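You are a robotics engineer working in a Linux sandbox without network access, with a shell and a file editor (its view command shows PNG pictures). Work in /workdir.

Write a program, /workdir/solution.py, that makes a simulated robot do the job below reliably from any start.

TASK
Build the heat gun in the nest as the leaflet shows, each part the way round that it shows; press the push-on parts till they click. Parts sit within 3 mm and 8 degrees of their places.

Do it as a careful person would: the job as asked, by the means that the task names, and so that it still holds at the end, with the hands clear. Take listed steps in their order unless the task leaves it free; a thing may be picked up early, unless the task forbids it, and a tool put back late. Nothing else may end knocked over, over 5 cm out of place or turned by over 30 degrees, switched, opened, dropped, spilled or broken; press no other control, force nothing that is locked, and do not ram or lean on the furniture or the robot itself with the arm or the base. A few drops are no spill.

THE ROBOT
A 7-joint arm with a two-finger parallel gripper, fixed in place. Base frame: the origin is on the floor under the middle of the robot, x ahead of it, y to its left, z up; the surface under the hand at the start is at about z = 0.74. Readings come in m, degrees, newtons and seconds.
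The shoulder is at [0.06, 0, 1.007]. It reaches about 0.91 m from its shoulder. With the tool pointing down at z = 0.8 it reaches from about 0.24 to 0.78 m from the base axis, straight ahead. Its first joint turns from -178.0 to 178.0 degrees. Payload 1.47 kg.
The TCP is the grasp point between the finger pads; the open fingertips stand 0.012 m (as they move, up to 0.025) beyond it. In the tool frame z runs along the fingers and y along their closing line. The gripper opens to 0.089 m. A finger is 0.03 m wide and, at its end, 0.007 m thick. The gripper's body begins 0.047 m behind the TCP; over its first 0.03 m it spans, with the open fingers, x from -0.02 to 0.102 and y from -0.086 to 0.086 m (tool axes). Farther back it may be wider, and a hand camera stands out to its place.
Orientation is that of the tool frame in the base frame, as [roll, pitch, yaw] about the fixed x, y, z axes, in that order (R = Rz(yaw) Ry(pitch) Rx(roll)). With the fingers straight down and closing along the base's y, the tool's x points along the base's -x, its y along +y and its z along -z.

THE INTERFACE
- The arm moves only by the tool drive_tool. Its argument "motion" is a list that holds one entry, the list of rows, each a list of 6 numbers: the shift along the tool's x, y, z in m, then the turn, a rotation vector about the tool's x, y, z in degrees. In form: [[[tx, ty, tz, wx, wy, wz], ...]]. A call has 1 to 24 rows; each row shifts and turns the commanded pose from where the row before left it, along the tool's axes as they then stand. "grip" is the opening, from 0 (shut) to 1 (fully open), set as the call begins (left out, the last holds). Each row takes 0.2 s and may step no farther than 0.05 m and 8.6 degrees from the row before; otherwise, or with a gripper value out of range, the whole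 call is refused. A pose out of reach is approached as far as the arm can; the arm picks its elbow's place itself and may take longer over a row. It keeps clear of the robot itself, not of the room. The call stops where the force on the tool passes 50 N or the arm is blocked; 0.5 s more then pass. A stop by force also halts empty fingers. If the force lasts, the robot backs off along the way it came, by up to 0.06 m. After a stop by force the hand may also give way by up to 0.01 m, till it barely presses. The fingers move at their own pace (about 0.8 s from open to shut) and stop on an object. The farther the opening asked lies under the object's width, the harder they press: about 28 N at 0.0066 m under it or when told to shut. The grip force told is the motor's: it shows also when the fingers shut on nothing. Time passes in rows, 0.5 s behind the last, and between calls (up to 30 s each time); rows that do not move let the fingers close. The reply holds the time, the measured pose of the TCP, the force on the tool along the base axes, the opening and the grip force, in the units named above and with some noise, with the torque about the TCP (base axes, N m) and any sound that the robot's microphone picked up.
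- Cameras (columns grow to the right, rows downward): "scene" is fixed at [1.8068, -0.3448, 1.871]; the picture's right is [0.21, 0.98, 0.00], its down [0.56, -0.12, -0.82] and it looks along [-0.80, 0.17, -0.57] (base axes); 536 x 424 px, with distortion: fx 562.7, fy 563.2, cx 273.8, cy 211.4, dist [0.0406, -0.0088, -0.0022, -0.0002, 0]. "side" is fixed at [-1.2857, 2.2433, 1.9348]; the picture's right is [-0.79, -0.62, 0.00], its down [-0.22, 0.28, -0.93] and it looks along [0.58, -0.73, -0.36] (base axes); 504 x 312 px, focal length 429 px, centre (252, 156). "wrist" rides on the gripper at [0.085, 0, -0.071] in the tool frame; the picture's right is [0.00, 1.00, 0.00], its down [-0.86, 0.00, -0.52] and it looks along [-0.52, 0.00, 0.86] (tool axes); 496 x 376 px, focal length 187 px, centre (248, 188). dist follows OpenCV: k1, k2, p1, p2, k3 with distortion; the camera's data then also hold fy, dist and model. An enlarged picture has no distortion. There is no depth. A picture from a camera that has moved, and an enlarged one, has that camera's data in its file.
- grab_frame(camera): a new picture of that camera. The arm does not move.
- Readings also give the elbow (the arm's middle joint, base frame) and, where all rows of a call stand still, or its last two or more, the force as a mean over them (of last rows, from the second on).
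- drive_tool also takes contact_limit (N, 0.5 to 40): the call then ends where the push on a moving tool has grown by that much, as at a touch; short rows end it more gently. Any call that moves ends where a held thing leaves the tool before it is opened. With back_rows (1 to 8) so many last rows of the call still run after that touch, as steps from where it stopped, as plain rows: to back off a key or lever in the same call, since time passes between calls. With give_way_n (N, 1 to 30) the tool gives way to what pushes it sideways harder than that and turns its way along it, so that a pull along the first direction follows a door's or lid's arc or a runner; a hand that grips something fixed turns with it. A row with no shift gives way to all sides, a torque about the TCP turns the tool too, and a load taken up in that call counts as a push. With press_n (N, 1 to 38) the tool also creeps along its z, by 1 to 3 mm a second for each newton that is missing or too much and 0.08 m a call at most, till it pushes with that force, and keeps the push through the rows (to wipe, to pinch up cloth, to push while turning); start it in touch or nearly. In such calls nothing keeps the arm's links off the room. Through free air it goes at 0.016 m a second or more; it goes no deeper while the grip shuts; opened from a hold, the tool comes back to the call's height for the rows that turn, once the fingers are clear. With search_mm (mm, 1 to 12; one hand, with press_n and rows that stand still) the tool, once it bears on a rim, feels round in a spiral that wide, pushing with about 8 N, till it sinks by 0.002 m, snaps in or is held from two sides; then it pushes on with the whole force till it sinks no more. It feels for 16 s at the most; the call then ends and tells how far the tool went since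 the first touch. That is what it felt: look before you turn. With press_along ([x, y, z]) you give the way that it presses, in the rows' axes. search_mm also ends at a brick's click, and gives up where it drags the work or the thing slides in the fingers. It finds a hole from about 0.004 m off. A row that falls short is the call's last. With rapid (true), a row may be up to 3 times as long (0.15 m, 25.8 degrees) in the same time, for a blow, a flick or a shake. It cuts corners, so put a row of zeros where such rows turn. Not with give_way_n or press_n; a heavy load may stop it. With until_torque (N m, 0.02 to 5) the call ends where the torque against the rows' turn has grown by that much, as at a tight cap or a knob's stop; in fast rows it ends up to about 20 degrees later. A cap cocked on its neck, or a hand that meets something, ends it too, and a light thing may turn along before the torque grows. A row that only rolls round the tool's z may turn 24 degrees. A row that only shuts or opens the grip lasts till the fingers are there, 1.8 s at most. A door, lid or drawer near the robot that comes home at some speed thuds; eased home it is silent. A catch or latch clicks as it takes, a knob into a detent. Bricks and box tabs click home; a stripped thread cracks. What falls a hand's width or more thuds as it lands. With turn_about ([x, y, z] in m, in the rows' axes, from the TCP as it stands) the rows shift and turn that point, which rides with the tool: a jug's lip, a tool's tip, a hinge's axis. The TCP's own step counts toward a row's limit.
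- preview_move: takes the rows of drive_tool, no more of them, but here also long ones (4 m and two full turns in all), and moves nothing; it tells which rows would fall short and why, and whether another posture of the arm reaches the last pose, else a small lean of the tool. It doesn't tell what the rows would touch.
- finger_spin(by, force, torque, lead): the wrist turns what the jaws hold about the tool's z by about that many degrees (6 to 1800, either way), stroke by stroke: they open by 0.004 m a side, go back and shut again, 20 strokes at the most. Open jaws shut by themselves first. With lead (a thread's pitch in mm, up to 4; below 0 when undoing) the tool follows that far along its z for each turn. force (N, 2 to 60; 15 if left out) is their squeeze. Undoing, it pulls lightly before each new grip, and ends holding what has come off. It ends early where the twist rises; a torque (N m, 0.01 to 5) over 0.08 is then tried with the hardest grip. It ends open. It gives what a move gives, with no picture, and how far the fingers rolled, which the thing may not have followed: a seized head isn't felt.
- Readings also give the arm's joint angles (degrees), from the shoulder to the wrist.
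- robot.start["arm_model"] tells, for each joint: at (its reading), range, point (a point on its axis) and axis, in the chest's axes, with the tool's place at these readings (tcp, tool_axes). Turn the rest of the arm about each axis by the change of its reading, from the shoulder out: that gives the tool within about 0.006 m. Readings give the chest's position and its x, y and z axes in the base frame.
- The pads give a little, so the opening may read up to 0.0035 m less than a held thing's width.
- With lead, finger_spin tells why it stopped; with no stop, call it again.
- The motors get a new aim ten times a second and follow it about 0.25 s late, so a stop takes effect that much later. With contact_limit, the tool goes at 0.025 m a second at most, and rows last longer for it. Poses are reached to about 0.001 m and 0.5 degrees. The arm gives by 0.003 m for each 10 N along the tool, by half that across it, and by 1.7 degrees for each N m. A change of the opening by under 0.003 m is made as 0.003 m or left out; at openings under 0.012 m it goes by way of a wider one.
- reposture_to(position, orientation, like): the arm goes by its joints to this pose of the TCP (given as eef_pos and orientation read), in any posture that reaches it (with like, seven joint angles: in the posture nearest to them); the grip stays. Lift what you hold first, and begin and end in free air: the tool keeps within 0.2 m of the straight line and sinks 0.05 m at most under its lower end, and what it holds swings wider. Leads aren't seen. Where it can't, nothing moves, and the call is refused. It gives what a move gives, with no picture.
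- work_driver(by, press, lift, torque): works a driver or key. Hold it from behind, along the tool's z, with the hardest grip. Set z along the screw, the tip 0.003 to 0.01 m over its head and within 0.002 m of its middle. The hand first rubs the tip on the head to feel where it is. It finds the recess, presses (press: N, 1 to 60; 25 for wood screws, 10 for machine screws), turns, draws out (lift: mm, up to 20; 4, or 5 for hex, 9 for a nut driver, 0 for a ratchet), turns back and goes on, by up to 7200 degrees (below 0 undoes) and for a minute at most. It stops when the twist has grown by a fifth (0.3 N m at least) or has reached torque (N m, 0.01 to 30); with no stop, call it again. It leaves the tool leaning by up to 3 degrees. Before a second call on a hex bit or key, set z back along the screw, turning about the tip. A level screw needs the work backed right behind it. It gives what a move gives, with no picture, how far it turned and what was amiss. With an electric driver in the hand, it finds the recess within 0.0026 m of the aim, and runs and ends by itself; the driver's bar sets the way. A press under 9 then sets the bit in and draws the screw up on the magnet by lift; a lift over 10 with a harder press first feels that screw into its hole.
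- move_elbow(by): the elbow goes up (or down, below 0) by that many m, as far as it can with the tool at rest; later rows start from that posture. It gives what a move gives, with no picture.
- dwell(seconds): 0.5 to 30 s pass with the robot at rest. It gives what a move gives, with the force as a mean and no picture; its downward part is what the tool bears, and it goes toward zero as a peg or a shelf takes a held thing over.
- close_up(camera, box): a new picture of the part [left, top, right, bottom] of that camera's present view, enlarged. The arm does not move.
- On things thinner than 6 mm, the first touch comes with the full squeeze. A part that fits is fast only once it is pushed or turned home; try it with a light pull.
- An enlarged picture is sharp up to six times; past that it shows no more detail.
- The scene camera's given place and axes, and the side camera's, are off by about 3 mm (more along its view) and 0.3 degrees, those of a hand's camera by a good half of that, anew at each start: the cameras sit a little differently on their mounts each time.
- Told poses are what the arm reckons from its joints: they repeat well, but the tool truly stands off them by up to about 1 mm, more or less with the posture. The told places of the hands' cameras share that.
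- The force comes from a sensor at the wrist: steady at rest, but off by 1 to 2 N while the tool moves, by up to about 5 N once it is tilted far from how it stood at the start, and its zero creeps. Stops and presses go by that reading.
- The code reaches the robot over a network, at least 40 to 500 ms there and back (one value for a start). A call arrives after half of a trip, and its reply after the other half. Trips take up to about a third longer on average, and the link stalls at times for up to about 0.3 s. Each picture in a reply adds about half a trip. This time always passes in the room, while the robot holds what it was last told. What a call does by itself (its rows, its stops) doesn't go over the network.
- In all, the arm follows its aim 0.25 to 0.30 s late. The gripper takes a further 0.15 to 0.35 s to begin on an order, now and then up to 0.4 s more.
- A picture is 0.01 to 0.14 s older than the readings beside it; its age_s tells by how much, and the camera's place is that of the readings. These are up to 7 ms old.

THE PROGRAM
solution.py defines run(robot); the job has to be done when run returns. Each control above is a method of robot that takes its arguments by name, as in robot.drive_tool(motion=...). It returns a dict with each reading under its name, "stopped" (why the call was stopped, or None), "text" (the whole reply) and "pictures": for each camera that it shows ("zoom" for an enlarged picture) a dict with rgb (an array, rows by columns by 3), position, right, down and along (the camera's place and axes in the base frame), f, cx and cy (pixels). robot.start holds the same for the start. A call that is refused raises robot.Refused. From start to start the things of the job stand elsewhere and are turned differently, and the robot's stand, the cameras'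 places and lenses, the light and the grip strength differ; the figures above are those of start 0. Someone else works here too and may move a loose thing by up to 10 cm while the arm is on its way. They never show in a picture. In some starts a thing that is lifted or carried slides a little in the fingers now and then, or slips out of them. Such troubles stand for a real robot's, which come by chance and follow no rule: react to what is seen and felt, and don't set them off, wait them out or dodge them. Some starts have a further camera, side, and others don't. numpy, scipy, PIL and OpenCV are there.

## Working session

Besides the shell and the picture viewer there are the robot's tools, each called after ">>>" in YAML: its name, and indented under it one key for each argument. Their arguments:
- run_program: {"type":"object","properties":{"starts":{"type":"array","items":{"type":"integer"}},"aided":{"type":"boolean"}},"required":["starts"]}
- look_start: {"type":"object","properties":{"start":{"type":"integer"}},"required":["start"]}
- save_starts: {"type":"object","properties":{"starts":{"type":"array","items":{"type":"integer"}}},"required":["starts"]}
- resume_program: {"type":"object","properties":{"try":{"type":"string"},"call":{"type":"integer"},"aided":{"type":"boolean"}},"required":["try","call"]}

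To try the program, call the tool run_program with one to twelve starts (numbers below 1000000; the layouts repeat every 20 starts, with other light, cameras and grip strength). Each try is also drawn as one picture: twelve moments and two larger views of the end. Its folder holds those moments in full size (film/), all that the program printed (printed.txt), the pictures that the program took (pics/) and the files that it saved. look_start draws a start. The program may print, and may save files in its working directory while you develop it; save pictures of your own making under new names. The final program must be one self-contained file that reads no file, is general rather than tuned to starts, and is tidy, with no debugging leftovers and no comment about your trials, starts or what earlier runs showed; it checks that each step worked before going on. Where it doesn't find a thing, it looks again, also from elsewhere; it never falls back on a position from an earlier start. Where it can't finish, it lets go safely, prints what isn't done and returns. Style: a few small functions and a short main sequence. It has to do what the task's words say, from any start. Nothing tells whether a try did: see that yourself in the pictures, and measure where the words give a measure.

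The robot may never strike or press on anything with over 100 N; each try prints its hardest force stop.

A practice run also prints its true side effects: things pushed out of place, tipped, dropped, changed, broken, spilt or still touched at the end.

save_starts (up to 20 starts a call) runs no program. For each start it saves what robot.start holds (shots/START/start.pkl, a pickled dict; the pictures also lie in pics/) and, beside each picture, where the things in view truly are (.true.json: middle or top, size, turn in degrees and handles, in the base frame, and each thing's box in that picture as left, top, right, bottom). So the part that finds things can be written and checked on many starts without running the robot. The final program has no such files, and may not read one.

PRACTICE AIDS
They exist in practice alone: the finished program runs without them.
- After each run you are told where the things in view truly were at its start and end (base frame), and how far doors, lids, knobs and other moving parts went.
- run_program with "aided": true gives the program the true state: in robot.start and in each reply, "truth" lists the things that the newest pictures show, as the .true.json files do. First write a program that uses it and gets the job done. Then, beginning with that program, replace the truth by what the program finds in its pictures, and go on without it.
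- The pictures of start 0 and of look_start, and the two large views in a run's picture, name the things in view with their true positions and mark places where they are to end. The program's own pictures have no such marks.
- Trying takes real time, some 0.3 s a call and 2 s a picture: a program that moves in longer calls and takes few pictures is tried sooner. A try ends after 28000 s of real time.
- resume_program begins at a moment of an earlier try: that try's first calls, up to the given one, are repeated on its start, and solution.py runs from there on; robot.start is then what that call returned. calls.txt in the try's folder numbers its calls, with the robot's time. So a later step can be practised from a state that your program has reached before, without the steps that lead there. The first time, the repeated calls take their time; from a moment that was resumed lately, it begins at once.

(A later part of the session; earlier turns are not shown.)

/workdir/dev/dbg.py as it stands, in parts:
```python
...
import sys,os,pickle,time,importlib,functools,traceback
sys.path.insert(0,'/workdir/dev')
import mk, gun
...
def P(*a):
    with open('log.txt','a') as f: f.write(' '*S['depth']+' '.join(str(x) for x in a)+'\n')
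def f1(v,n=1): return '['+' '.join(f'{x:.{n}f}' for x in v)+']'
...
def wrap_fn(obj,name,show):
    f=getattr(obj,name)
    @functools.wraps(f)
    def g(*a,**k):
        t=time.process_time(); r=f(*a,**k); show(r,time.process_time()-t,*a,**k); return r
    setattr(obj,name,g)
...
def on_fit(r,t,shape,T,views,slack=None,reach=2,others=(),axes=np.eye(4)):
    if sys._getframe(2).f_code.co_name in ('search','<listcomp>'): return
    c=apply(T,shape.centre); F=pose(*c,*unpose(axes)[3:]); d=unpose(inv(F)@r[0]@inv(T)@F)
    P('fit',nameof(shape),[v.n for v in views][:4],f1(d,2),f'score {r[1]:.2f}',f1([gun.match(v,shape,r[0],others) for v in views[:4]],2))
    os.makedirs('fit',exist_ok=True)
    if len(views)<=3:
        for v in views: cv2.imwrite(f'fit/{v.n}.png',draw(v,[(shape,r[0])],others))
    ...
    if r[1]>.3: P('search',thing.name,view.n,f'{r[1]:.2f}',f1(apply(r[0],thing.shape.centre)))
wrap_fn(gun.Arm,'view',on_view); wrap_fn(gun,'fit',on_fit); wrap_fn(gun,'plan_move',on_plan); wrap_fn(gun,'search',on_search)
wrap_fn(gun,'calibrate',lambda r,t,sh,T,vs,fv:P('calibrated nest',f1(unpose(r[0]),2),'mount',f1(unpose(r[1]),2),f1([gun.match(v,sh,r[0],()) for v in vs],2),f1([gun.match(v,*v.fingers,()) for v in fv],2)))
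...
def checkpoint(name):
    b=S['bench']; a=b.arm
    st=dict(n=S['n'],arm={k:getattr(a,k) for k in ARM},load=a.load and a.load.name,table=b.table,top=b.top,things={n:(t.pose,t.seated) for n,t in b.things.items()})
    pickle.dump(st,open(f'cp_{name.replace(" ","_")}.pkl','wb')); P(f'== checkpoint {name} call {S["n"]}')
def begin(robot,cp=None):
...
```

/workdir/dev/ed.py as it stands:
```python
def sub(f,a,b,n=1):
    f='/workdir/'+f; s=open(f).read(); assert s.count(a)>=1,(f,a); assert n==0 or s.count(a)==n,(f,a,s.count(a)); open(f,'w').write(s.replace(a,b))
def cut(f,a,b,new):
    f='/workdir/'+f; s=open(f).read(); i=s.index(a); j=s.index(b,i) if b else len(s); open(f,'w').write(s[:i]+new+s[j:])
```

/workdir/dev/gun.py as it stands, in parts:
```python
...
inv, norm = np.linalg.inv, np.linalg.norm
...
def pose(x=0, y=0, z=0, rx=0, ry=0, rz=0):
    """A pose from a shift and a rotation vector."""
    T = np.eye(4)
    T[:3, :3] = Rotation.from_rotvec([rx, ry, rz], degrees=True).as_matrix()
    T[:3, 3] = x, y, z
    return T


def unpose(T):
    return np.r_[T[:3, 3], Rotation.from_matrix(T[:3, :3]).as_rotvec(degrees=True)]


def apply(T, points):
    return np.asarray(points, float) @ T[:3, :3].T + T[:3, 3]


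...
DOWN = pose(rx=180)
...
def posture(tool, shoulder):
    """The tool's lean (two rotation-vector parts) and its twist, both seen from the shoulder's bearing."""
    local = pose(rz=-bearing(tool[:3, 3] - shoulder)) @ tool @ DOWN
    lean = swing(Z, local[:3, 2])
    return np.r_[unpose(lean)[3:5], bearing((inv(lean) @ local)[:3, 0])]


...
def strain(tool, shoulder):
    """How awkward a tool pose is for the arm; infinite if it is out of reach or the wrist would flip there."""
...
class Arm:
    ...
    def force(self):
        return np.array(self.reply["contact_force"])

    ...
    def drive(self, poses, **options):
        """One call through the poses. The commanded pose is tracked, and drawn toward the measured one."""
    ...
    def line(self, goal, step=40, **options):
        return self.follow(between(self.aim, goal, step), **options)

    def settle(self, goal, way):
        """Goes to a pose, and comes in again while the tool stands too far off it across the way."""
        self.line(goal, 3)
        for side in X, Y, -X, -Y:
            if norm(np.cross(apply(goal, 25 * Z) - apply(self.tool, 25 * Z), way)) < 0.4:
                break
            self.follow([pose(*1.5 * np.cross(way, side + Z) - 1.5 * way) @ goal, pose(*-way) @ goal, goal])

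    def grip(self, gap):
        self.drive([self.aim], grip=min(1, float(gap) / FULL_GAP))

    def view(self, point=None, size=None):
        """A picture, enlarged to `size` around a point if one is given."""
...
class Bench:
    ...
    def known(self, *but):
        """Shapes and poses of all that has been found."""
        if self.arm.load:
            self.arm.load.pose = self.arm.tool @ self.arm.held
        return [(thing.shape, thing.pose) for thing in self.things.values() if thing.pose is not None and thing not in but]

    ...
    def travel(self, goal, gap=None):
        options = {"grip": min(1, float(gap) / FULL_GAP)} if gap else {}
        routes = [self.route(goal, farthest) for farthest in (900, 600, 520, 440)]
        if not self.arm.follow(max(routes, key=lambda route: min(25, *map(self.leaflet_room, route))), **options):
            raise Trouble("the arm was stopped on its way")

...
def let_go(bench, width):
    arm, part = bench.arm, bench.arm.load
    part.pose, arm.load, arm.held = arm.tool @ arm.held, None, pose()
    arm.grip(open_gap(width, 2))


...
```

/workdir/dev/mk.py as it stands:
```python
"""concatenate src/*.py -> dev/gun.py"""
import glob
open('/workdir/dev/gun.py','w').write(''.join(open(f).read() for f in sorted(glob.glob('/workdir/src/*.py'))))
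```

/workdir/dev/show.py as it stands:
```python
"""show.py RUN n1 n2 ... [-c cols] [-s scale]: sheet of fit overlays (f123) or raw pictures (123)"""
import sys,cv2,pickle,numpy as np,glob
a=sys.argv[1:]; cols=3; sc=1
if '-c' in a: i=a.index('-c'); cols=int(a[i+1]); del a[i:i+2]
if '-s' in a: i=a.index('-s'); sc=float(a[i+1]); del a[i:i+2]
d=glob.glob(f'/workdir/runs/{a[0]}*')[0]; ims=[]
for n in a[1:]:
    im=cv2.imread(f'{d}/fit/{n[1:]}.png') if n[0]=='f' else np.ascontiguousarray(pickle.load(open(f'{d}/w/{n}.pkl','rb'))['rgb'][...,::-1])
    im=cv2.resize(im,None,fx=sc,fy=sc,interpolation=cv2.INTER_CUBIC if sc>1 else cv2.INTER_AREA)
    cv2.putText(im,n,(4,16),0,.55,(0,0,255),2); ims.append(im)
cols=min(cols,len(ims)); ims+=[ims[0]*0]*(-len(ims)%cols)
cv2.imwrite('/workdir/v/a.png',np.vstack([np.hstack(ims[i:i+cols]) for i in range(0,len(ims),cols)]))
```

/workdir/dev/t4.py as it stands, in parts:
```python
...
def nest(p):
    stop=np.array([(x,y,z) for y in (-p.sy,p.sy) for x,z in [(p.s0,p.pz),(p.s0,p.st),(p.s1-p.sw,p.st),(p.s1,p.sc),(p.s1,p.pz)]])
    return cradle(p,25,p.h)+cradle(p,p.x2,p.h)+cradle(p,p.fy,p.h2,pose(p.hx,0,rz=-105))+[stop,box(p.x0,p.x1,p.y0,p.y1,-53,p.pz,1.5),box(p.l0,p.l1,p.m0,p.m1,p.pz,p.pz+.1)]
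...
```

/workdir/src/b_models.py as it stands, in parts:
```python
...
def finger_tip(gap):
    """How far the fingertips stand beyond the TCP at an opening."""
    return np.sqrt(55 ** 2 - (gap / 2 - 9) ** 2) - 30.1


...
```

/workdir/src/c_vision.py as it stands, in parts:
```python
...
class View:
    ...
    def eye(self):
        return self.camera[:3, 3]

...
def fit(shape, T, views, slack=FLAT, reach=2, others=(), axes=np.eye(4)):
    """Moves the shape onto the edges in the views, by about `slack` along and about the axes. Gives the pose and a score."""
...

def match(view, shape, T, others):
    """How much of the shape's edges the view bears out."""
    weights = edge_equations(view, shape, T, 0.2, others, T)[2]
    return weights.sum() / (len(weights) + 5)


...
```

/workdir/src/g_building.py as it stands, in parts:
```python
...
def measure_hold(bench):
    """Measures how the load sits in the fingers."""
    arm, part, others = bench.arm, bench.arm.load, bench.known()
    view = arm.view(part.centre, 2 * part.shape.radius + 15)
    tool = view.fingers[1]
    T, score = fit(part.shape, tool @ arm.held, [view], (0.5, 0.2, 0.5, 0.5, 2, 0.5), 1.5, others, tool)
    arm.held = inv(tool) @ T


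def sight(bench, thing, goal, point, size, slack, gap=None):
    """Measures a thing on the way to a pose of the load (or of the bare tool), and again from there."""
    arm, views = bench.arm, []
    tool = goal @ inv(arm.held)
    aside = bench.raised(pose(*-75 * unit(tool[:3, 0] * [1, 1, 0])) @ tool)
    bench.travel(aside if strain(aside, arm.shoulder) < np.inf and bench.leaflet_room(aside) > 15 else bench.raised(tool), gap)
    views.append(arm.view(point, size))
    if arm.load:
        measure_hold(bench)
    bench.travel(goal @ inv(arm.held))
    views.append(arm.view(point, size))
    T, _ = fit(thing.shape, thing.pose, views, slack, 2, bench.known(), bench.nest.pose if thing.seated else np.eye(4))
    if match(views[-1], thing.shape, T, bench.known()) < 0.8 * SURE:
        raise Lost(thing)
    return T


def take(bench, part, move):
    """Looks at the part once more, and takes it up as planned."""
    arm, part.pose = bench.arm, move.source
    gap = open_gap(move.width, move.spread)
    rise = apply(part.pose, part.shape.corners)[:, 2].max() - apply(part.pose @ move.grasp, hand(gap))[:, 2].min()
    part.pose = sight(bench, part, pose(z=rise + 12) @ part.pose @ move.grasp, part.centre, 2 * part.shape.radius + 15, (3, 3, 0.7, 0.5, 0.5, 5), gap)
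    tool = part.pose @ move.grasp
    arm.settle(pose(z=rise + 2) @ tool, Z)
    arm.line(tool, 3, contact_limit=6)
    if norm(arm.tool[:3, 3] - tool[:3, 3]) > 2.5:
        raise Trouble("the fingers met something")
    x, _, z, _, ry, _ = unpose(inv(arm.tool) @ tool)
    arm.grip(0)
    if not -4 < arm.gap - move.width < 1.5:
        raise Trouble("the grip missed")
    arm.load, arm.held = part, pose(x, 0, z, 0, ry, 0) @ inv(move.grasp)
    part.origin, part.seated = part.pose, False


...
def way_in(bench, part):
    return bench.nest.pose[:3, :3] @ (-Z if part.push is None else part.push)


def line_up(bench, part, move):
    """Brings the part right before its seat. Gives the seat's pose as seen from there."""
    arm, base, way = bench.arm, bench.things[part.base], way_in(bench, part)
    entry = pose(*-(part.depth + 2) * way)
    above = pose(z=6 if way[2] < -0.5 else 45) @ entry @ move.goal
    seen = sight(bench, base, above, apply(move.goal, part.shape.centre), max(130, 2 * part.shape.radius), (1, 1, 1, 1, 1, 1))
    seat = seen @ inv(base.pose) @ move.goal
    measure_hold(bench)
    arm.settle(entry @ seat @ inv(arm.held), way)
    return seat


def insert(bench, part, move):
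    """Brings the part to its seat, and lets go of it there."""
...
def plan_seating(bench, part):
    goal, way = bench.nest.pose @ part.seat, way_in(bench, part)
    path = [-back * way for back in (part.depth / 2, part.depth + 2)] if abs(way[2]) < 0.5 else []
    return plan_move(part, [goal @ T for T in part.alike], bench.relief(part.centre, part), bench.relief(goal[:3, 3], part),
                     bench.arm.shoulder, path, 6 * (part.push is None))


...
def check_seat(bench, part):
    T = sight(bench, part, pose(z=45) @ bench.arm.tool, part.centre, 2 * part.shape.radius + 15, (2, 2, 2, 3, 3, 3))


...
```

View /workdir/v/a.png

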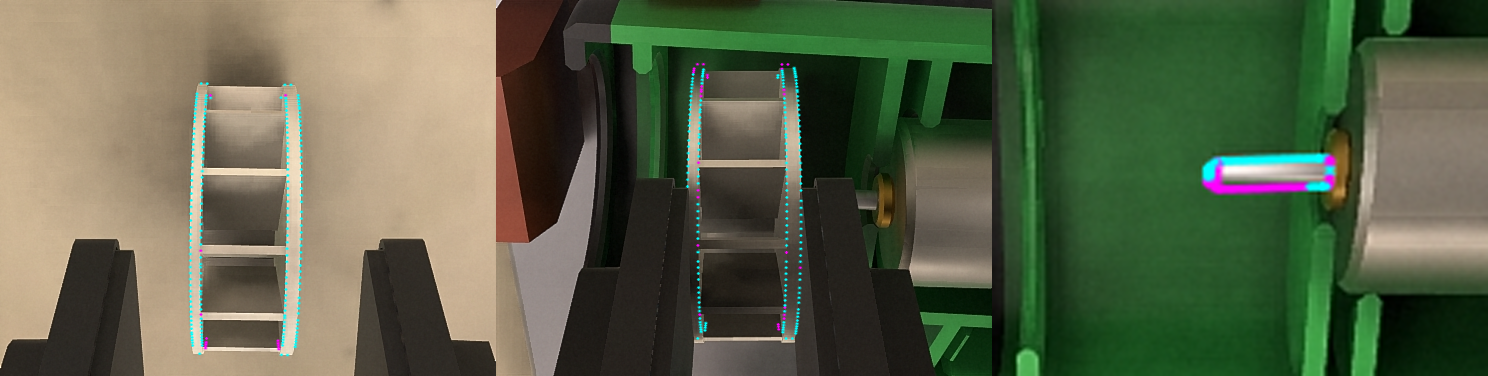

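```bash
cd /workdir && cat > /tmp/e.py <<'E'
import sys; sys.path.insert(0,'/workdir/dev')
from ed import *
sub('src/c_vision.py','def match(','''def locate(shape, T, views, slack, loose, others, axes):
    """Like fit, but takes a pose within the `loose` slack instead if that suits the views clearly better."""
    best, top = fit(shape, T, views, slack, 1.5, others, axes)
    for reach in 2.5, 6:
        U, score = fit(shape, T, views, loose, reach, others, axes)
        if score > top + 0.04:
            best, top = U, score
    return best, top


def match(''')
sub('src/g_building.py','T, score = fit(part.shape, tool @ arm.held, [view], (0.5, 0.2, 0.5, 0.5, 2, 0.5), 1.5, others, tool)',
 'T, score = locate(part.shape, tool @ arm.held, [view], (0.5, 0.2, 0.5, 0.5, 2, 0.5), (5, 0.3, 5, 1, 10, 1), others, tool)')
sub('src/g_building.py','def sight(bench, thing, goal, point, size, slack, gap=None):','def sight(bench, thing, goal, point, size, gap=None):')
sub('src/g_building.py','''    T, _ = fit(thing.shape, thing.pose, views, slack, 2, bench.known(), bench.nest.pose if thing.seated else np.eye(4))
''','''    slack, loose = ((1.5, 1.5, 1, 1, 1, 1), (5,) * 6) if thing.seated else ((3, 3, 1, 0.5, 0.5, 5), (8, 8, 1, 0.5, 0.5, 10))
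    T, _ = locate(thing.shape, thing.pose, views, slack, loose, bench.known(), bench.nest.pose)
''')
sub('src/g_building.py',', (3, 3, 0.7, 0.5, 0.5, 5), gap)',', gap)')
sub('src/g_building.py',', (2, 2, 2, 3, 3, 3))',')')
sub('src/g_building.py','''apply(move.goal, part.shape.centre), max(130, 2 * part.shape.radius), (1, 1, 1, 1, 1, 1))''','''apply(move.goal, part.shape.centre) + 12 * way, max(75 if part.push is not None else 120, 2 * part.shape.radius))''')
sub('dev/dbg.py',"wrap_fn(gun,'fit',on_fit);","wrap_fn(gun,'fit',on_fit); wrap_fn(gun,'locate',lambda r,t,sh,T,vs,sl,lo,ot,ax:on_fit(r,t,sh,T,vs,sl,2,ot,ax));")
sub('dev/dbg.py',"in ('search','<listcomp>')","in ('search','<listcomp>','locate')")
E
python /tmp/e.py
cat > solution.py <<'E'
import sys; sys.path.insert(0,'/workdir/dev')
from dbg import *
def run(robot):
    b=begin(robot,'018_start15/cp_turned.pkl'); a=b.arm; p=b.things['fan wheel']
    m=gun.plan_seating(b,p); gun.take(b,p,m); seat=gun.line_up(b,p,m); checkpoint('lined'); way=gun.way_in(b,p)
    mo=b.things['motor']; N=b.nest.pose
    def look():
        v=a.view(apply(N,[65,0,0]),70); T,s=gun.locate(mo.shape,mo.pose,[v],(3,.5,.5,.5,.5,1),(8,2,1,1,1,3),b.known(),N)
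    look()
    tool=seat@inv(a.held)
    for back in np.arange(13,-1,-1.):
        a.drive([pose(*-back*way)@tool,pose(*-back*way)@tool,pose(*-back*way)@tool]); P('back',back,round(way@(tool-a.tool)[:3,3],2),'F',f1(a.force@b.nest.pose[:3,:3]))
        if back%3==0: look(); checkpoint(f'b{back:.0f}')
        if norm(a.force)>12 or a.clicked: break
E
```

```text
(no output)
```

>>> resume_program:
  try: "018_start15"
  call: 191

```text
start 15: the program ran to its end; ended at 518 s after 41 calls; force stops 0; side effects: hg fan is still touched; picture: runs/019_start15/film.png
truly, at the start (base frame, m): lower housing half middle [0.37, -0.13, 0.758], turned -93.0 degrees; air grille middle [0.555, -0.334, 0.774], turned 12.0 degrees; vane ring middle [0.563, -0.377, 0.774], turned 9.0 degrees; heater cartridge middle [0.616, -0.305, 0.772], turned 5.0 degrees; fan motor middle [0.343, -0.266, 0.767], turned -7.0 degrees; ceramic cutout middle [0.599, 0.228, 0.754], turned 179.0 degrees; trigger switch middle [0.33, 0.31, 0.754], turned -125.0 degrees; speed board middle [0.475, 0.606, 0.754], turned 124.0 degrees; block capacitor middle [0.27, 0.413, 0.754], turned -151.0 degrees; mains inlet middle [0.377, 0.391, 0.755], turned 164.0 degrees; trigger middle [0.421, 0.518, 0.751], turned -115.0 degrees; fan wheel middle [0.611, 0.082, 0.748], turned 76.0 degrees; upper housing half middle [0.595, 0.421, 0.759], turned 86.0 degrees; heat shield middle [0.542, -0.268, 0.778], turned -79.0 degrees; spot nozzle middle [0.651, -0.136, 0.755], turned 109.0 degrees; grip pad middle [0.435, -0.367, 0.745], turned -111.0 degrees
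truly, at the end (base frame, m): lower housing half middle [0.444, 0.1, 0.783], turned -93.0 degrees; vane ring middle [0.514, 0.094, 0.793], turned 172.0 degrees; heater cartridge middle [0.51, 0.016, 0.794], turned -1.0 degrees; fan motor middle [0.516, 0.129, 0.794], turned 0.0 degrees; ceramic cutout middle [0.599, 0.228, 0.754], turned 179.0 degrees; trigger switch middle [0.33, 0.31, 0.754], turned -125.0 degrees; speed board middle [0.475, 0.606, 0.754], turned 124.0 degrees; block capacitor middle [0.27, 0.413, 0.754], turned -151.0 degrees; mains inlet middle [0.377, 0.391, 0.755], turned 164.0 degrees; trigger middle [0.421, 0.518, 0.751], turned -115.0 degrees; fan wheel middle [0.516, 0.16, 0.793], turned 0.0 degrees; upper housing half middle [0.595, 0.421, 0.759], turned 86.0 degrees; heat shield middle [0.542, -0.267, 0.778], turned -81.0 degrees; grip pad middle [0.435, -0.367, 0.745], turned -111.0 degrees; heat knob middle [0.343, -0.327, 0.747], turned -42.0 degrees; leaflet middle [0.821, 0.081, 0.873], turned -93.0 degrees
```

```bash
cd /workdir && dev/lg 019
```

```text
 plan fan wheel 30.9s merit 9.4 w16 spread 6.0 short 0.0 tip [39.0 0.0 15.0] z [-0.00 0.00 -1.00] x [-0.00 1.00 0.00] pick [-0 0 -102] place [-0 0 -19]
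  fit fan wheel [193, 195] [-5.04 3.65 -1.27 0.18 -0.13 -1.18] score 0.76 [0.78 0.78]
   fit fan wheel [204] [-0.30 0.04 -0.11 -0.27 0.14 -0.07] score 0.68 [0.72]
  fit motor [203, 206] [0.60 0.45 -0.95 0.08 -0.19 -0.22] score 0.56 [0.56 0.61]
  fit fan wheel [207] [-0.21 0.03 -0.10 -0.19 0.21 -0.08] score 0.68 [0.73]
== checkpoint lined call 212
fit motor [213] [0.81 0.67 -0.71 -0.24 1.22 -1.19] score 0.63 [0.69]
back 13.0 12.92 F [0.3 0.1 0.4]
back 12.0 11.73 F [0.1 0.1 0.3]
fit motor [216] [0.56 0.64 -0.49 0.01 0.17 -0.22] score 0.62 [0.66]
== checkpoint b12 call 216
back 11.0 11.83 F [0.1 -0.0 0.4]
back 10.0 9.93 F [0.2 -0.0 0.4]
back 9.0 8.93 F [0.2 -0.0 0.4]
fit motor [220] [1.45 0.24 -0.50 -0.23 0.89 -0.95] score 0.59 [0.65]
== checkpoint b9 call 220
back 8.0 8.23 F [-0.1 -0.1 0.9]
back 7.0 7.33 F [-0.3 -0.0 0.8]
back 6.0 5.83 F [-1.3 0.1 2.6]
fit motor [224] [4.62 0.19 -0.52 -0.16 0.09 -2.23] score 0.60 [0.65]
== checkpoint b6 call 224
back 5.0 4.43 F [0.1 0.2 1.1]
back 4.0 3.43 F [-0.2 0.4 0.7]
back 3.0 3.83 F [-0.4 0.3 0.5]
fit motor [228] [7.57 0.08 -0.57 -0.15 -0.27 -1.85] score 0.53 [0.59]
== checkpoint b3 call 228
back 2.0 2.73 F [-2.0 0.1 2.3]
back 1.0 0.33 F [0.2 0.5 0.9]
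back 0.0 0.63 F [0.3 0.2 0.8]
fit motor [232] [7.01 0.37 -0.66 -0.14 0.52 -2.49] score 0.58 [0.63]
== checkpoint b0 call 232
```

```bash
cd /workdir && cat > solution.py <<'E'
import sys; sys.path.insert(0,'/workdir/dev')
from dbg import *
def run(robot):
    b=begin(robot,'019_start15/cp_b0.pkl'); a=b.arm; p=b.things['fan wheel']; way=gun.way_in(b,p)
    mo=b.things['motor']; N=b.nest.pose; mo.pose=pose(*7*way)@mo.pose
    def look():
        v=a.view(apply(N,[65,0,0]),70); T,s=gun.locate(mo.shape,mo.pose,[v],(3,.5,.5,.5,.5,1),(8,2,1,1,1,3),b.known(),N)
    tool=a.aim
    for k in range(1,22):
        a.drive([pose(*k*way)@tool]*3); P('back',k,round(way@(a.tool-tool)[:3,3],2),'F',f1(a.force@b.nest.pose[:3,:3]),f1(np.array(a.reply['torque'])@N[:3,:3],2),round(a.gap,1))
        if k%4==0: look()
        if norm(a.force)>25 or a.clicked: break
    look(); a.view(apply(N,[65,0,0]),170)
E
```

```text
(no output)
```

>>> resume_program:
  try: "019_start15"
  call: 232

```text
start 15: the program ran to its end; ended at 549 s after 28 calls; force stops 0; side effects: hg fan is still touched; picture: runs/020_start15/film.png
truly, at the start (base frame, m): lower housing half middle [0.37, -0.13, 0.758], turned -93.0 degrees; air grille middle [0.555, -0.334, 0.774], turned 12.0 degrees; vane ring middle [0.563, -0.377, 0.774], turned 9.0 degrees; heater cartridge middle [0.616, -0.305, 0.772], turned 5.0 degrees; fan motor middle [0.343, -0.266, 0.767], turned -7.0 degrees; ceramic cutout middle [0.599, 0.228, 0.754], turned 179.0 degrees; trigger switch middle [0.33, 0.31, 0.754], turned -125.0 degrees; speed board middle [0.475, 0.606, 0.754], turned 124.0 degrees; block capacitor middle [0.27, 0.413, 0.754], turned -151.0 degrees; mains inlet middle [0.377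, 0.391, 0.755], turned 164.0 degrees; trigger middle [0.421, 0.518, 0.751], turned -115.0 degrees; fan wheel middle [0.611, 0.082, 0.748], turned 76.0 degrees; upper housing half middle [0.595, 0.421, 0.759], turned 86.0 degrees; heat shield middle [0.542, -0.268, 0.778], turned -79.0 degrees; spot nozzle middle [0.651, -0.136, 0.755], turned 109.0 degrees; grip pad middle [0.435, -0.367, 0.745], turned -111.0 degrees
truly, at the end (base frame, m): lower housing half middle [0.444, 0.098, 0.784], turned -93.0 degrees; vane ring middle [0.514, 0.09, 0.795], turned 51.0 degrees; heater cartridge middle [0.509, 0.012, 0.792], turned 46.0 degrees; fan motor middle [0.516, 0.125, 0.796], turned -5.0 degrees; ceramic cutout middle [0.599, 0.228, 0.754], turned 179.0 degrees; trigger switch middle [0.33, 0.31, 0.754], turned -125.0 degrees; speed board middle [0.475, 0.606, 0.754], turned 124.0 degrees; block capacitor middle [0.27, 0.413, 0.754], turned -151.0 degrees; mains inlet middle [0.377, 0.391, 0.755], turned 164.0 degrees; trigger middle [0.421, 0.518, 0.751], turned -115.0 degrees; fan wheel middle [0.517, 0.15, 0.797], turned 2.0 degrees; upper housing half middle [0.595, 0.421, 0.759], turned 86.0 degrees; heat shield middle [0.542, -0.267, 0.778], turned -81.0 degrees; grip pad middle [0.435, -0.367, 0.745], turned -111.0 degrees; heat knob middle [0.343, -0.327, 0.747], turned -42.0 degrees; leaflet middle [0.821, 0.081, 0.873], turned -93.0 degrees
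```

```bash
cd /workdir && dev/lg 020 "" 300
```

```text
back 1 1.5 F [-0.2 1.2 1.3] [0.06 0.07 -0.00] 16.0
back 2 2.2 F [-1.1 0.4 2.5] [0.03 0.08 -0.01] 16.0
back 3 3.8 F [0.7 1.6 1.0] [0.01 0.03 0.00] 16.0
back 4 3.5 F [0.2 0.8 0.7] [-0.01 0.02 -0.01] 16.0
fit motor [237] [-0.35 0.32 -0.26 0.02 -0.13 -0.69] score 0.56 [0.60]
back 5 4.7 F [0.3 -0.0 0.4] [0.00 0.04 -0.01] 16.0
back 6 5.8 F [-2.2 1.0 1.0] [0.03 0.10 -0.05] 16.0
back 7 5.8 F [-2.1 0.2 1.8] [-0.00 0.14 -0.05] 16.0
back 8 6.2 F [-4.4 0.9 2.2] [-0.00 0.20 -0.06] 16.0
fit motor [242] [0.60 0.25 -0.22 0.01 -0.13 -0.65] score 0.57 [0.60]
back 9 6.3 F [-4.7 1.1 2.0] [0.01 0.20 -0.06] 16.0
back 10 6.5 F [-5.6 0.8 2.0] [0.02 0.25 -0.08] 16.0
back 11 6.9 F [-7.2 1.6 1.9] [0.06 0.34 -0.10] 16.0
back 12 7.3 F [-8.8 1.6 2.6] [0.03 0.36 -0.12] 16.0
fit motor [247] [1.40 0.27 -0.19 0.00 -0.09 -0.52] score 0.58 [0.61]
back 13 7.6 F [-8.8 1.4 2.8] [0.04 0.38 -0.13] 16.0
back 14 8.11 F [-9.9 1.0 2.9] [0.04 0.43 -0.15] 16.0
back 15 8.41 F [-10.3 2.2 2.6] [0.06 0.48 -0.13] 16.0
back 16 8.81 F [-11.3 1.6 3.9] [0.07 0.50 -0.16] 16.0
fit motor [252] [2.72 0.05 0.04 -0.01 -0.07 -0.78] score 0.54 [0.58]
back 17 9.11 F [-11.5 1.6 4.0] [0.05 0.50 -0.16] 16.0
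back 18 9.51 F [-13.2 2.6 3.6] [0.07 0.58 -0.16] 16.0
back 19 10.01 F [-14.5 2.3 3.7] [0.07 0.62 -0.18] 16.0
back 20 10.31 F [-15.0 1.8 4.9] [0.05 0.63 -0.21] 16.0
fit motor [257] [3.86 0.08 0.38 -0.06 -0.35 -0.81] score 0.52 [0.57]
back 21 10.81 F [-15.8 1.4 5.4] [0.03 0.65 -0.19] 16.0
fit motor [259] [4.11 0.01 0.52 -0.06 -0.32 -0.89] score 0.52 [0.54]
```

```bash
cd /workdir && cat > solution.py <<'E'
import sys; sys.path.insert(0,'/workdir/dev')
from dbg import *
def run(robot):
    b=begin(robot,'019_start15/cp_b0.pkl'); a=b.arm; p=b.things['fan wheel']; way=gun.way_in(b,p)
    mo=b.things['motor']; N=b.nest.pose; mo.pose=pose(*7*way)@mo.pose
    def look():
        v=a.view(apply(N,[65,0,0]),70); T,s=gun.locate(mo.shape,mo.pose,[v],(3,.5,.5,.5,.5,1),(8,2,1,1,1,3),b.known(),N); return T
    a.line(pose(*5*way)@pose(z=.5)@a.aim,1); gun.let_go(b,16); a.line(pose(z=45)@a.aim)
    T=look(); G=T@inv(N@mo.seat)@N; P('back G',f1(unpose(inv(N)@G)))
    tool=G@pose(66,0,10.2,ry=-17)@pose(rz=-90)@DOWN@pose(z=-finger_tip(76)+1.5)
    if strain(tool,a.shoulder)>5: tool=tool@pose(rz=180)
    P('back',f1(posture(tool,a.shoulder)))
    b.travel(pose(z=30)@tool,88.8); a.settle(pose(z=20)@tool,Z); a.line(tool,2,contact_limit=4); a.view(apply(N,[65,0,0]),150); checkpoint('pinch')
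    a.grip(0); a.view(apply(N,[65,0,0]),150); a.grip(0); a.grip(88.8); a.line(pose(z=45)@a.aim); a.view(apply(N,[55,0,0]),90)
E
```

```text
(no output)
```

>>> resume_program:
  try: "019_start15"
  call: 232

```text
start 15: the program ran to its end; ended at 542 s after 14 calls; force stops 0; side effects: none; picture: runs/021_start15/film.png
truly, at the start (base frame, m): lower housing half middle [0.37, -0.13, 0.758], turned -93.0 degrees; air grille middle [0.555, -0.334, 0.774], turned 12.0 degrees; vane ring middle [0.563, -0.377, 0.774], turned 9.0 degrees; heater cartridge middle [0.616, -0.305, 0.772], turned 5.0 degrees; fan motor middle [0.343, -0.266, 0.767], turned -7.0 degrees; ceramic cutout middle [0.599, 0.228, 0.754], turned 179.0 degrees; trigger switch middle [0.33, 0.31, 0.754], turned -125.0 degrees; speed board middle [0.475, 0.606, 0.754], turned 124.0 degrees; block capacitor middle [0.27, 0.413, 0.754], turned -151.0 degrees; mains inlet middle [0.377, 0.391, 0.755], turned 164.0 degrees; trigger middle [0.421, 0.518, 0.751], turned -115.0 degrees; fan wheel middle [0.611, 0.082, 0.748], turned 76.0 degrees; upper housing half middle [0.595, 0.421, 0.759], turned 86.0 degrees; heat shield middle [0.542, -0.268, 0.778], turned -79.0 degrees; spot nozzle middle [0.651, -0.136, 0.755], turned 109.0 degrees; grip pad middle [0.435, -0.367, 0.745], turned -111.0 degrees
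truly, at the end (base frame, m): lower housing half middle [0.444, 0.101, 0.783], turned -92.0 degrees; air grille middle [0.555, -0.333, 0.774], turned 83.0 degrees; vane ring middle [0.514, 0.094, 0.793], turned -2.0 degrees; heater cartridge middle [0.512, 0.017, 0.794], turned 177.0 degrees; fan motor middle [0.516, 0.13, 0.793], turned -2.0 degrees; ceramic cutout middle [0.599, 0.228, 0.754], turned 179.0 degrees; trigger switch middle [0.33, 0.31, 0.754], turned -125.0 degrees; speed board middle [0.475, 0.606, 0.754], turned 124.0 degrees; block capacitor middle [0.27, 0.413, 0.754], turned -151.0 degrees; mains inlet middle [0.377, 0.391, 0.755], turned 164.0 degrees; trigger middle [0.421, 0.518, 0.751], turned -115.0 degrees; fan wheel middle [0.517, 0.155, 0.793], turned -2.0 degrees; upper housing half middle [0.595, 0.421, 0.759], turned 86.0 degrees; heat shield middle [0.542, -0.267, 0.778], turned -81.0 degrees; spot nozzle middle [0.651, -0.136, 0.755], turned 109.0 degrees; grip pad middle [0.435, -0.367, 0.745], turned -111.0 degrees
```

```bash
cd /workdir && dev/lg 021 "." 260 | tail -22; python dev/show.py 021 $(ls runs/021*/w | sed 's/.pkl//' | tail -3) -c 3
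```

```text
> way_in fan wheel
#233 t520 6r [0.0 5.0 -0.5]  -> [515.9 154.1 832.6] F[0.8 0.4 1.0] g16.0/28 
   lack(gun) [-0.60 0.71 0.12] [-0.00 -0.00 0.00]
> let_go 
 #234 t522 1r [0.0 0.0 0.0] {'grip': 0.225} -> [516.0 154.2 832.8] F[0.3 -0.2 0.3] g20.4/0 
#235 t523 2r [-0.2 -0.0 -45.0]  -> [515.7 154.0 877.4] F[-0.1 0.0 0.9] g20.4/0 
fit motor [236] [0.39 0.44 -0.33 -0.04 -1.61 -1.32] score 0.57 [0.64]
back G [7.4 2.0 -2.2 -0.0 -1.6 -1.3]
back [-17.9 5.8 -17.2]
#237 t527 8r [0.1 14.0 31.1] {'grip': 1} -> [515.7 130.7 847.5] F[0.0 -0.2 0.4] g88.8/0 
#238 t529 4r [0.1 -3.1 9.4]  -> [515.7 130.9 837.6] F[0.1 0.0 0.5] g88.5/0 
   lack(gun) [0.38 0.05 0.20] [-0.12 -0.01 0.06]
#239 t532 10r [0.1 -6.3 18.9] {'contact_limit': 4} -> [515.9 130.2 817.7] F[0.2 -0.2 0.3] g88.5/0 
   lack(gun) [-0.32 -0.15 0.10] [-0.12 -0.01 0.06]
== checkpoint pinch call 240
#241 t538 1r [0.0 0.0 0.0] {'grip': 0.0} -> [516.4 131.4 819.9] F[-0.7 0.7 4.5] g73.6/28 
#243 t539 1r [0.0 0.0 0.0] {'grip': 0.0} -> [516.5 131.4 819.9] F[-0.8 0.8 4.5] g73.6/28 
#244 t540 1r [0.0 0.0 0.0] {'grip': 1} -> [516.9 131.0 819.7] F[0.1 0.0 0.5] g88.8/0 
#245 t542 2r [-0.4 13.6 -42.9]  -> [515.7 130.5 862.2] F[-0.1 -0.1 0.2] g88.8/0 
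```

View /workdir/v/a.png

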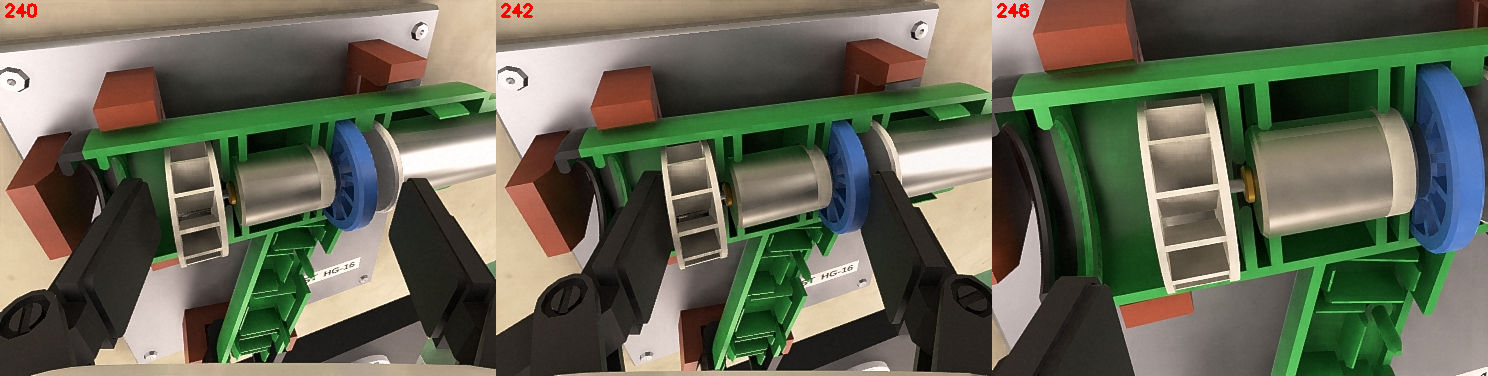

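```bash
cd /workdir && cat > solution.py <<'E'
import sys; sys.path.insert(0,'/workdir/dev')
from dbg import *
def run(robot):
    b=begin(robot,'021_start15/cp_pinch.pkl'); a=b.arm; p=b.things['fan wheel']; way=gun.way_in(b,p); N=b.nest.pose
    a.grip(0); P(a.reply['text'][:1500])
    tool=a.aim
    for k in range(1,30):
        a.drive([pose(*1.5*k*way)@tool]*3); P('back',k,round(way@(a.tool-tool)[:3,3],2),'F',f1(a.force@b.nest.pose[:3,:3]),f1(np.array(a.reply['torque'])@N[:3,:3],2),round(a.gap,1))
        if norm(a.force)>30 or a.clicked: break
    a.view(apply(N,[65,0,0]),120)
E
python - <<'E'
import cv2,numpy as np
a=cv2.imread('/workdir/v/leaf1.png'); 
cv2.imwrite('/workdir/v/a.png',np.hstack([a[250:700,300:800],a[330:780,1350:1850],a[900:1350,1230:1730]]))
E
```

```text
(no output)
```

>>> resume_program:
  try: "021_start15"
  call: 240
  aided: true

```text
start 15: the program ran to its end; ended at 564 s after 22 calls; force stops 0; side effects: hg vanes is still touched; hg fan is still touched; picture: runs/022_start15/film.png
truly, at the start (base frame, m): lower housing half middle [0.37, -0.13, 0.758], turned -93.0 degrees; air grille middle [0.555, -0.334, 0.774], turned 12.0 degrees; vane ring middle [0.563, -0.377, 0.774], turned 9.0 degrees; heater cartridge middle [0.616, -0.305, 0.772], turned 5.0 degrees; fan motor middle [0.343, -0.266, 0.767], turned -7.0 degrees; ceramic cutout middle [0.599, 0.228, 0.754], turned 179.0 degrees; trigger switch middle [0.33, 0.31, 0.754], turned -125.0 degrees; speed board middle [0.475, 0.606, 0.754], turned 124.0 degrees; block capacitor middle [0.27, 0.413, 0.754], turned -151.0 degrees; mains inlet middle [0.377, 0.391, 0.755], turned 164.0 degrees; trigger middle [0.421, 0.518, 0.751], turned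 -115.0 degrees; fan wheel middle [0.611, 0.082, 0.748], turned 76.0 degrees; upper housing half middle [0.595, 0.421, 0.759], turned 86.0 degrees; heat shield middle [0.542, -0.268, 0.778], turned -79.0 degrees; spot nozzle middle [0.651, -0.136, 0.755], turned 109.0 degrees; grip pad middle [0.435, -0.367, 0.745], turned -111.0 degrees
truly, at the end (base frame, m): lower housing half middle [0.444, 0.098, 0.785], turned -94.0 degrees; air grille middle [0.555, -0.333, 0.774], turned 83.0 degrees; vane ring middle [0.514, 0.09, 0.797], turned -120.0 degrees; heater cartridge middle [0.508, 0.011, 0.794], turned 40.0 degrees; fan motor middle [0.516, 0.124, 0.799], turned -8.0 degrees; ceramic cutout middle [0.599, 0.228, 0.754], turned 179.0 degrees; trigger switch middle [0.33, 0.31, 0.754], turned -125.0 degrees; speed board middle [0.475, 0.606, 0.754], turned 124.0 degrees; block capacitor middle [0.27, 0.413, 0.754], turned -151.0 degrees; mains inlet middle [0.377, 0.391, 0.755], turned 164.0 degrees; trigger middle [0.421, 0.518, 0.751], turned -115.0 degrees; fan wheel middle [0.517, 0.148, 0.8], turned 0.0 degrees; upper housing half middle [0.595, 0.421, 0.759], turned 86.0 degrees; heat shield middle [0.542, -0.267, 0.778], turned -81.0 degrees; grip pad middle [0.435, -0.367, 0.745], turned -111.0 degrees; heat knob middle [0.343, -0.327, 0.747], turned -42.0 degrees
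```

```bash
cd /workdir && dev/lg 022 "back|click|heard|truth|fan" 300 | tail -32
```

```text
> way_in fan wheel
#242 t539 3r [0.0 1.4 0.5]  -> [516.2 130.4 819.8] F[-1.3 1.8 4.1] g72.8/28 heard: snap
back 1 -0.39 F [-1.8 -1.3 4.1] [0.01 0.58 -0.13] 72.8
back 2 -0.39 F [-2.9 -1.6 4.1] [-0.01 0.59 -0.18] 72.8
back 3 -0.19 F [-5.8 -0.4 3.3] [-0.01 0.65 -0.24] 72.8
back 4 -0.09 F [-7.1 -0.6 2.8] [0.02 0.68 -0.28] 72.8
back 5 0.01 F [-8.5 0.5 3.7] [0.01 0.66 -0.30] 72.8
back 6 0.11 F [-11.0 -0.1 3.5] [0.02 0.70 -0.35] 72.5
back 7 0.31 F [-12.4 -0.5 3.5] [0.04 0.71 -0.37] 72.5
back 8 0.71 F [-14.1 1.0 3.3] [0.04 0.77 -0.38] 72.5
back 9 1.01 F [-15.2 0.3 4.6] [0.03 0.73 -0.42] 72.5
back 10 1.21 F [-16.5 -0.2 4.5] [0.02 0.76 -0.46] 72.8
back 11 1.71 F [-17.9 0.8 4.3] [0.09 0.79 -0.44] 72.8
back 12 2.12 F [-19.0 0.5 4.1] [0.08 0.84 -0.48] 72.8
back 13 2.62 F [-20.3 -0.2 5.6] [0.05 0.79 -0.52] 72.8
back 14 3.22 F [-22.0 0.9 4.8] [0.10 0.87 -0.56] 72.8
back 15 3.82 F [-23.4 0.7 4.5] [0.08 0.93 -0.63] 73.1
back 16 4.32 F [-24.5 -0.3 6.0] [0.08 0.88 -0.67] 73.1
back 17 4.92 F [-26.0 0.9 5.8] [0.10 0.94 -0.69] 73.1
back 18 5.12 F [-27.4 0.7 5.1] [0.08 0.99 -0.69] 73.1
back 19 5.32 F [-28.8 2.4 4.0] [0.07 1.05 -0.66] 73.1
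back 20 5.42 F [-30.2 2.2 3.7] [0.06 1.09 -0.67] 73.6
```

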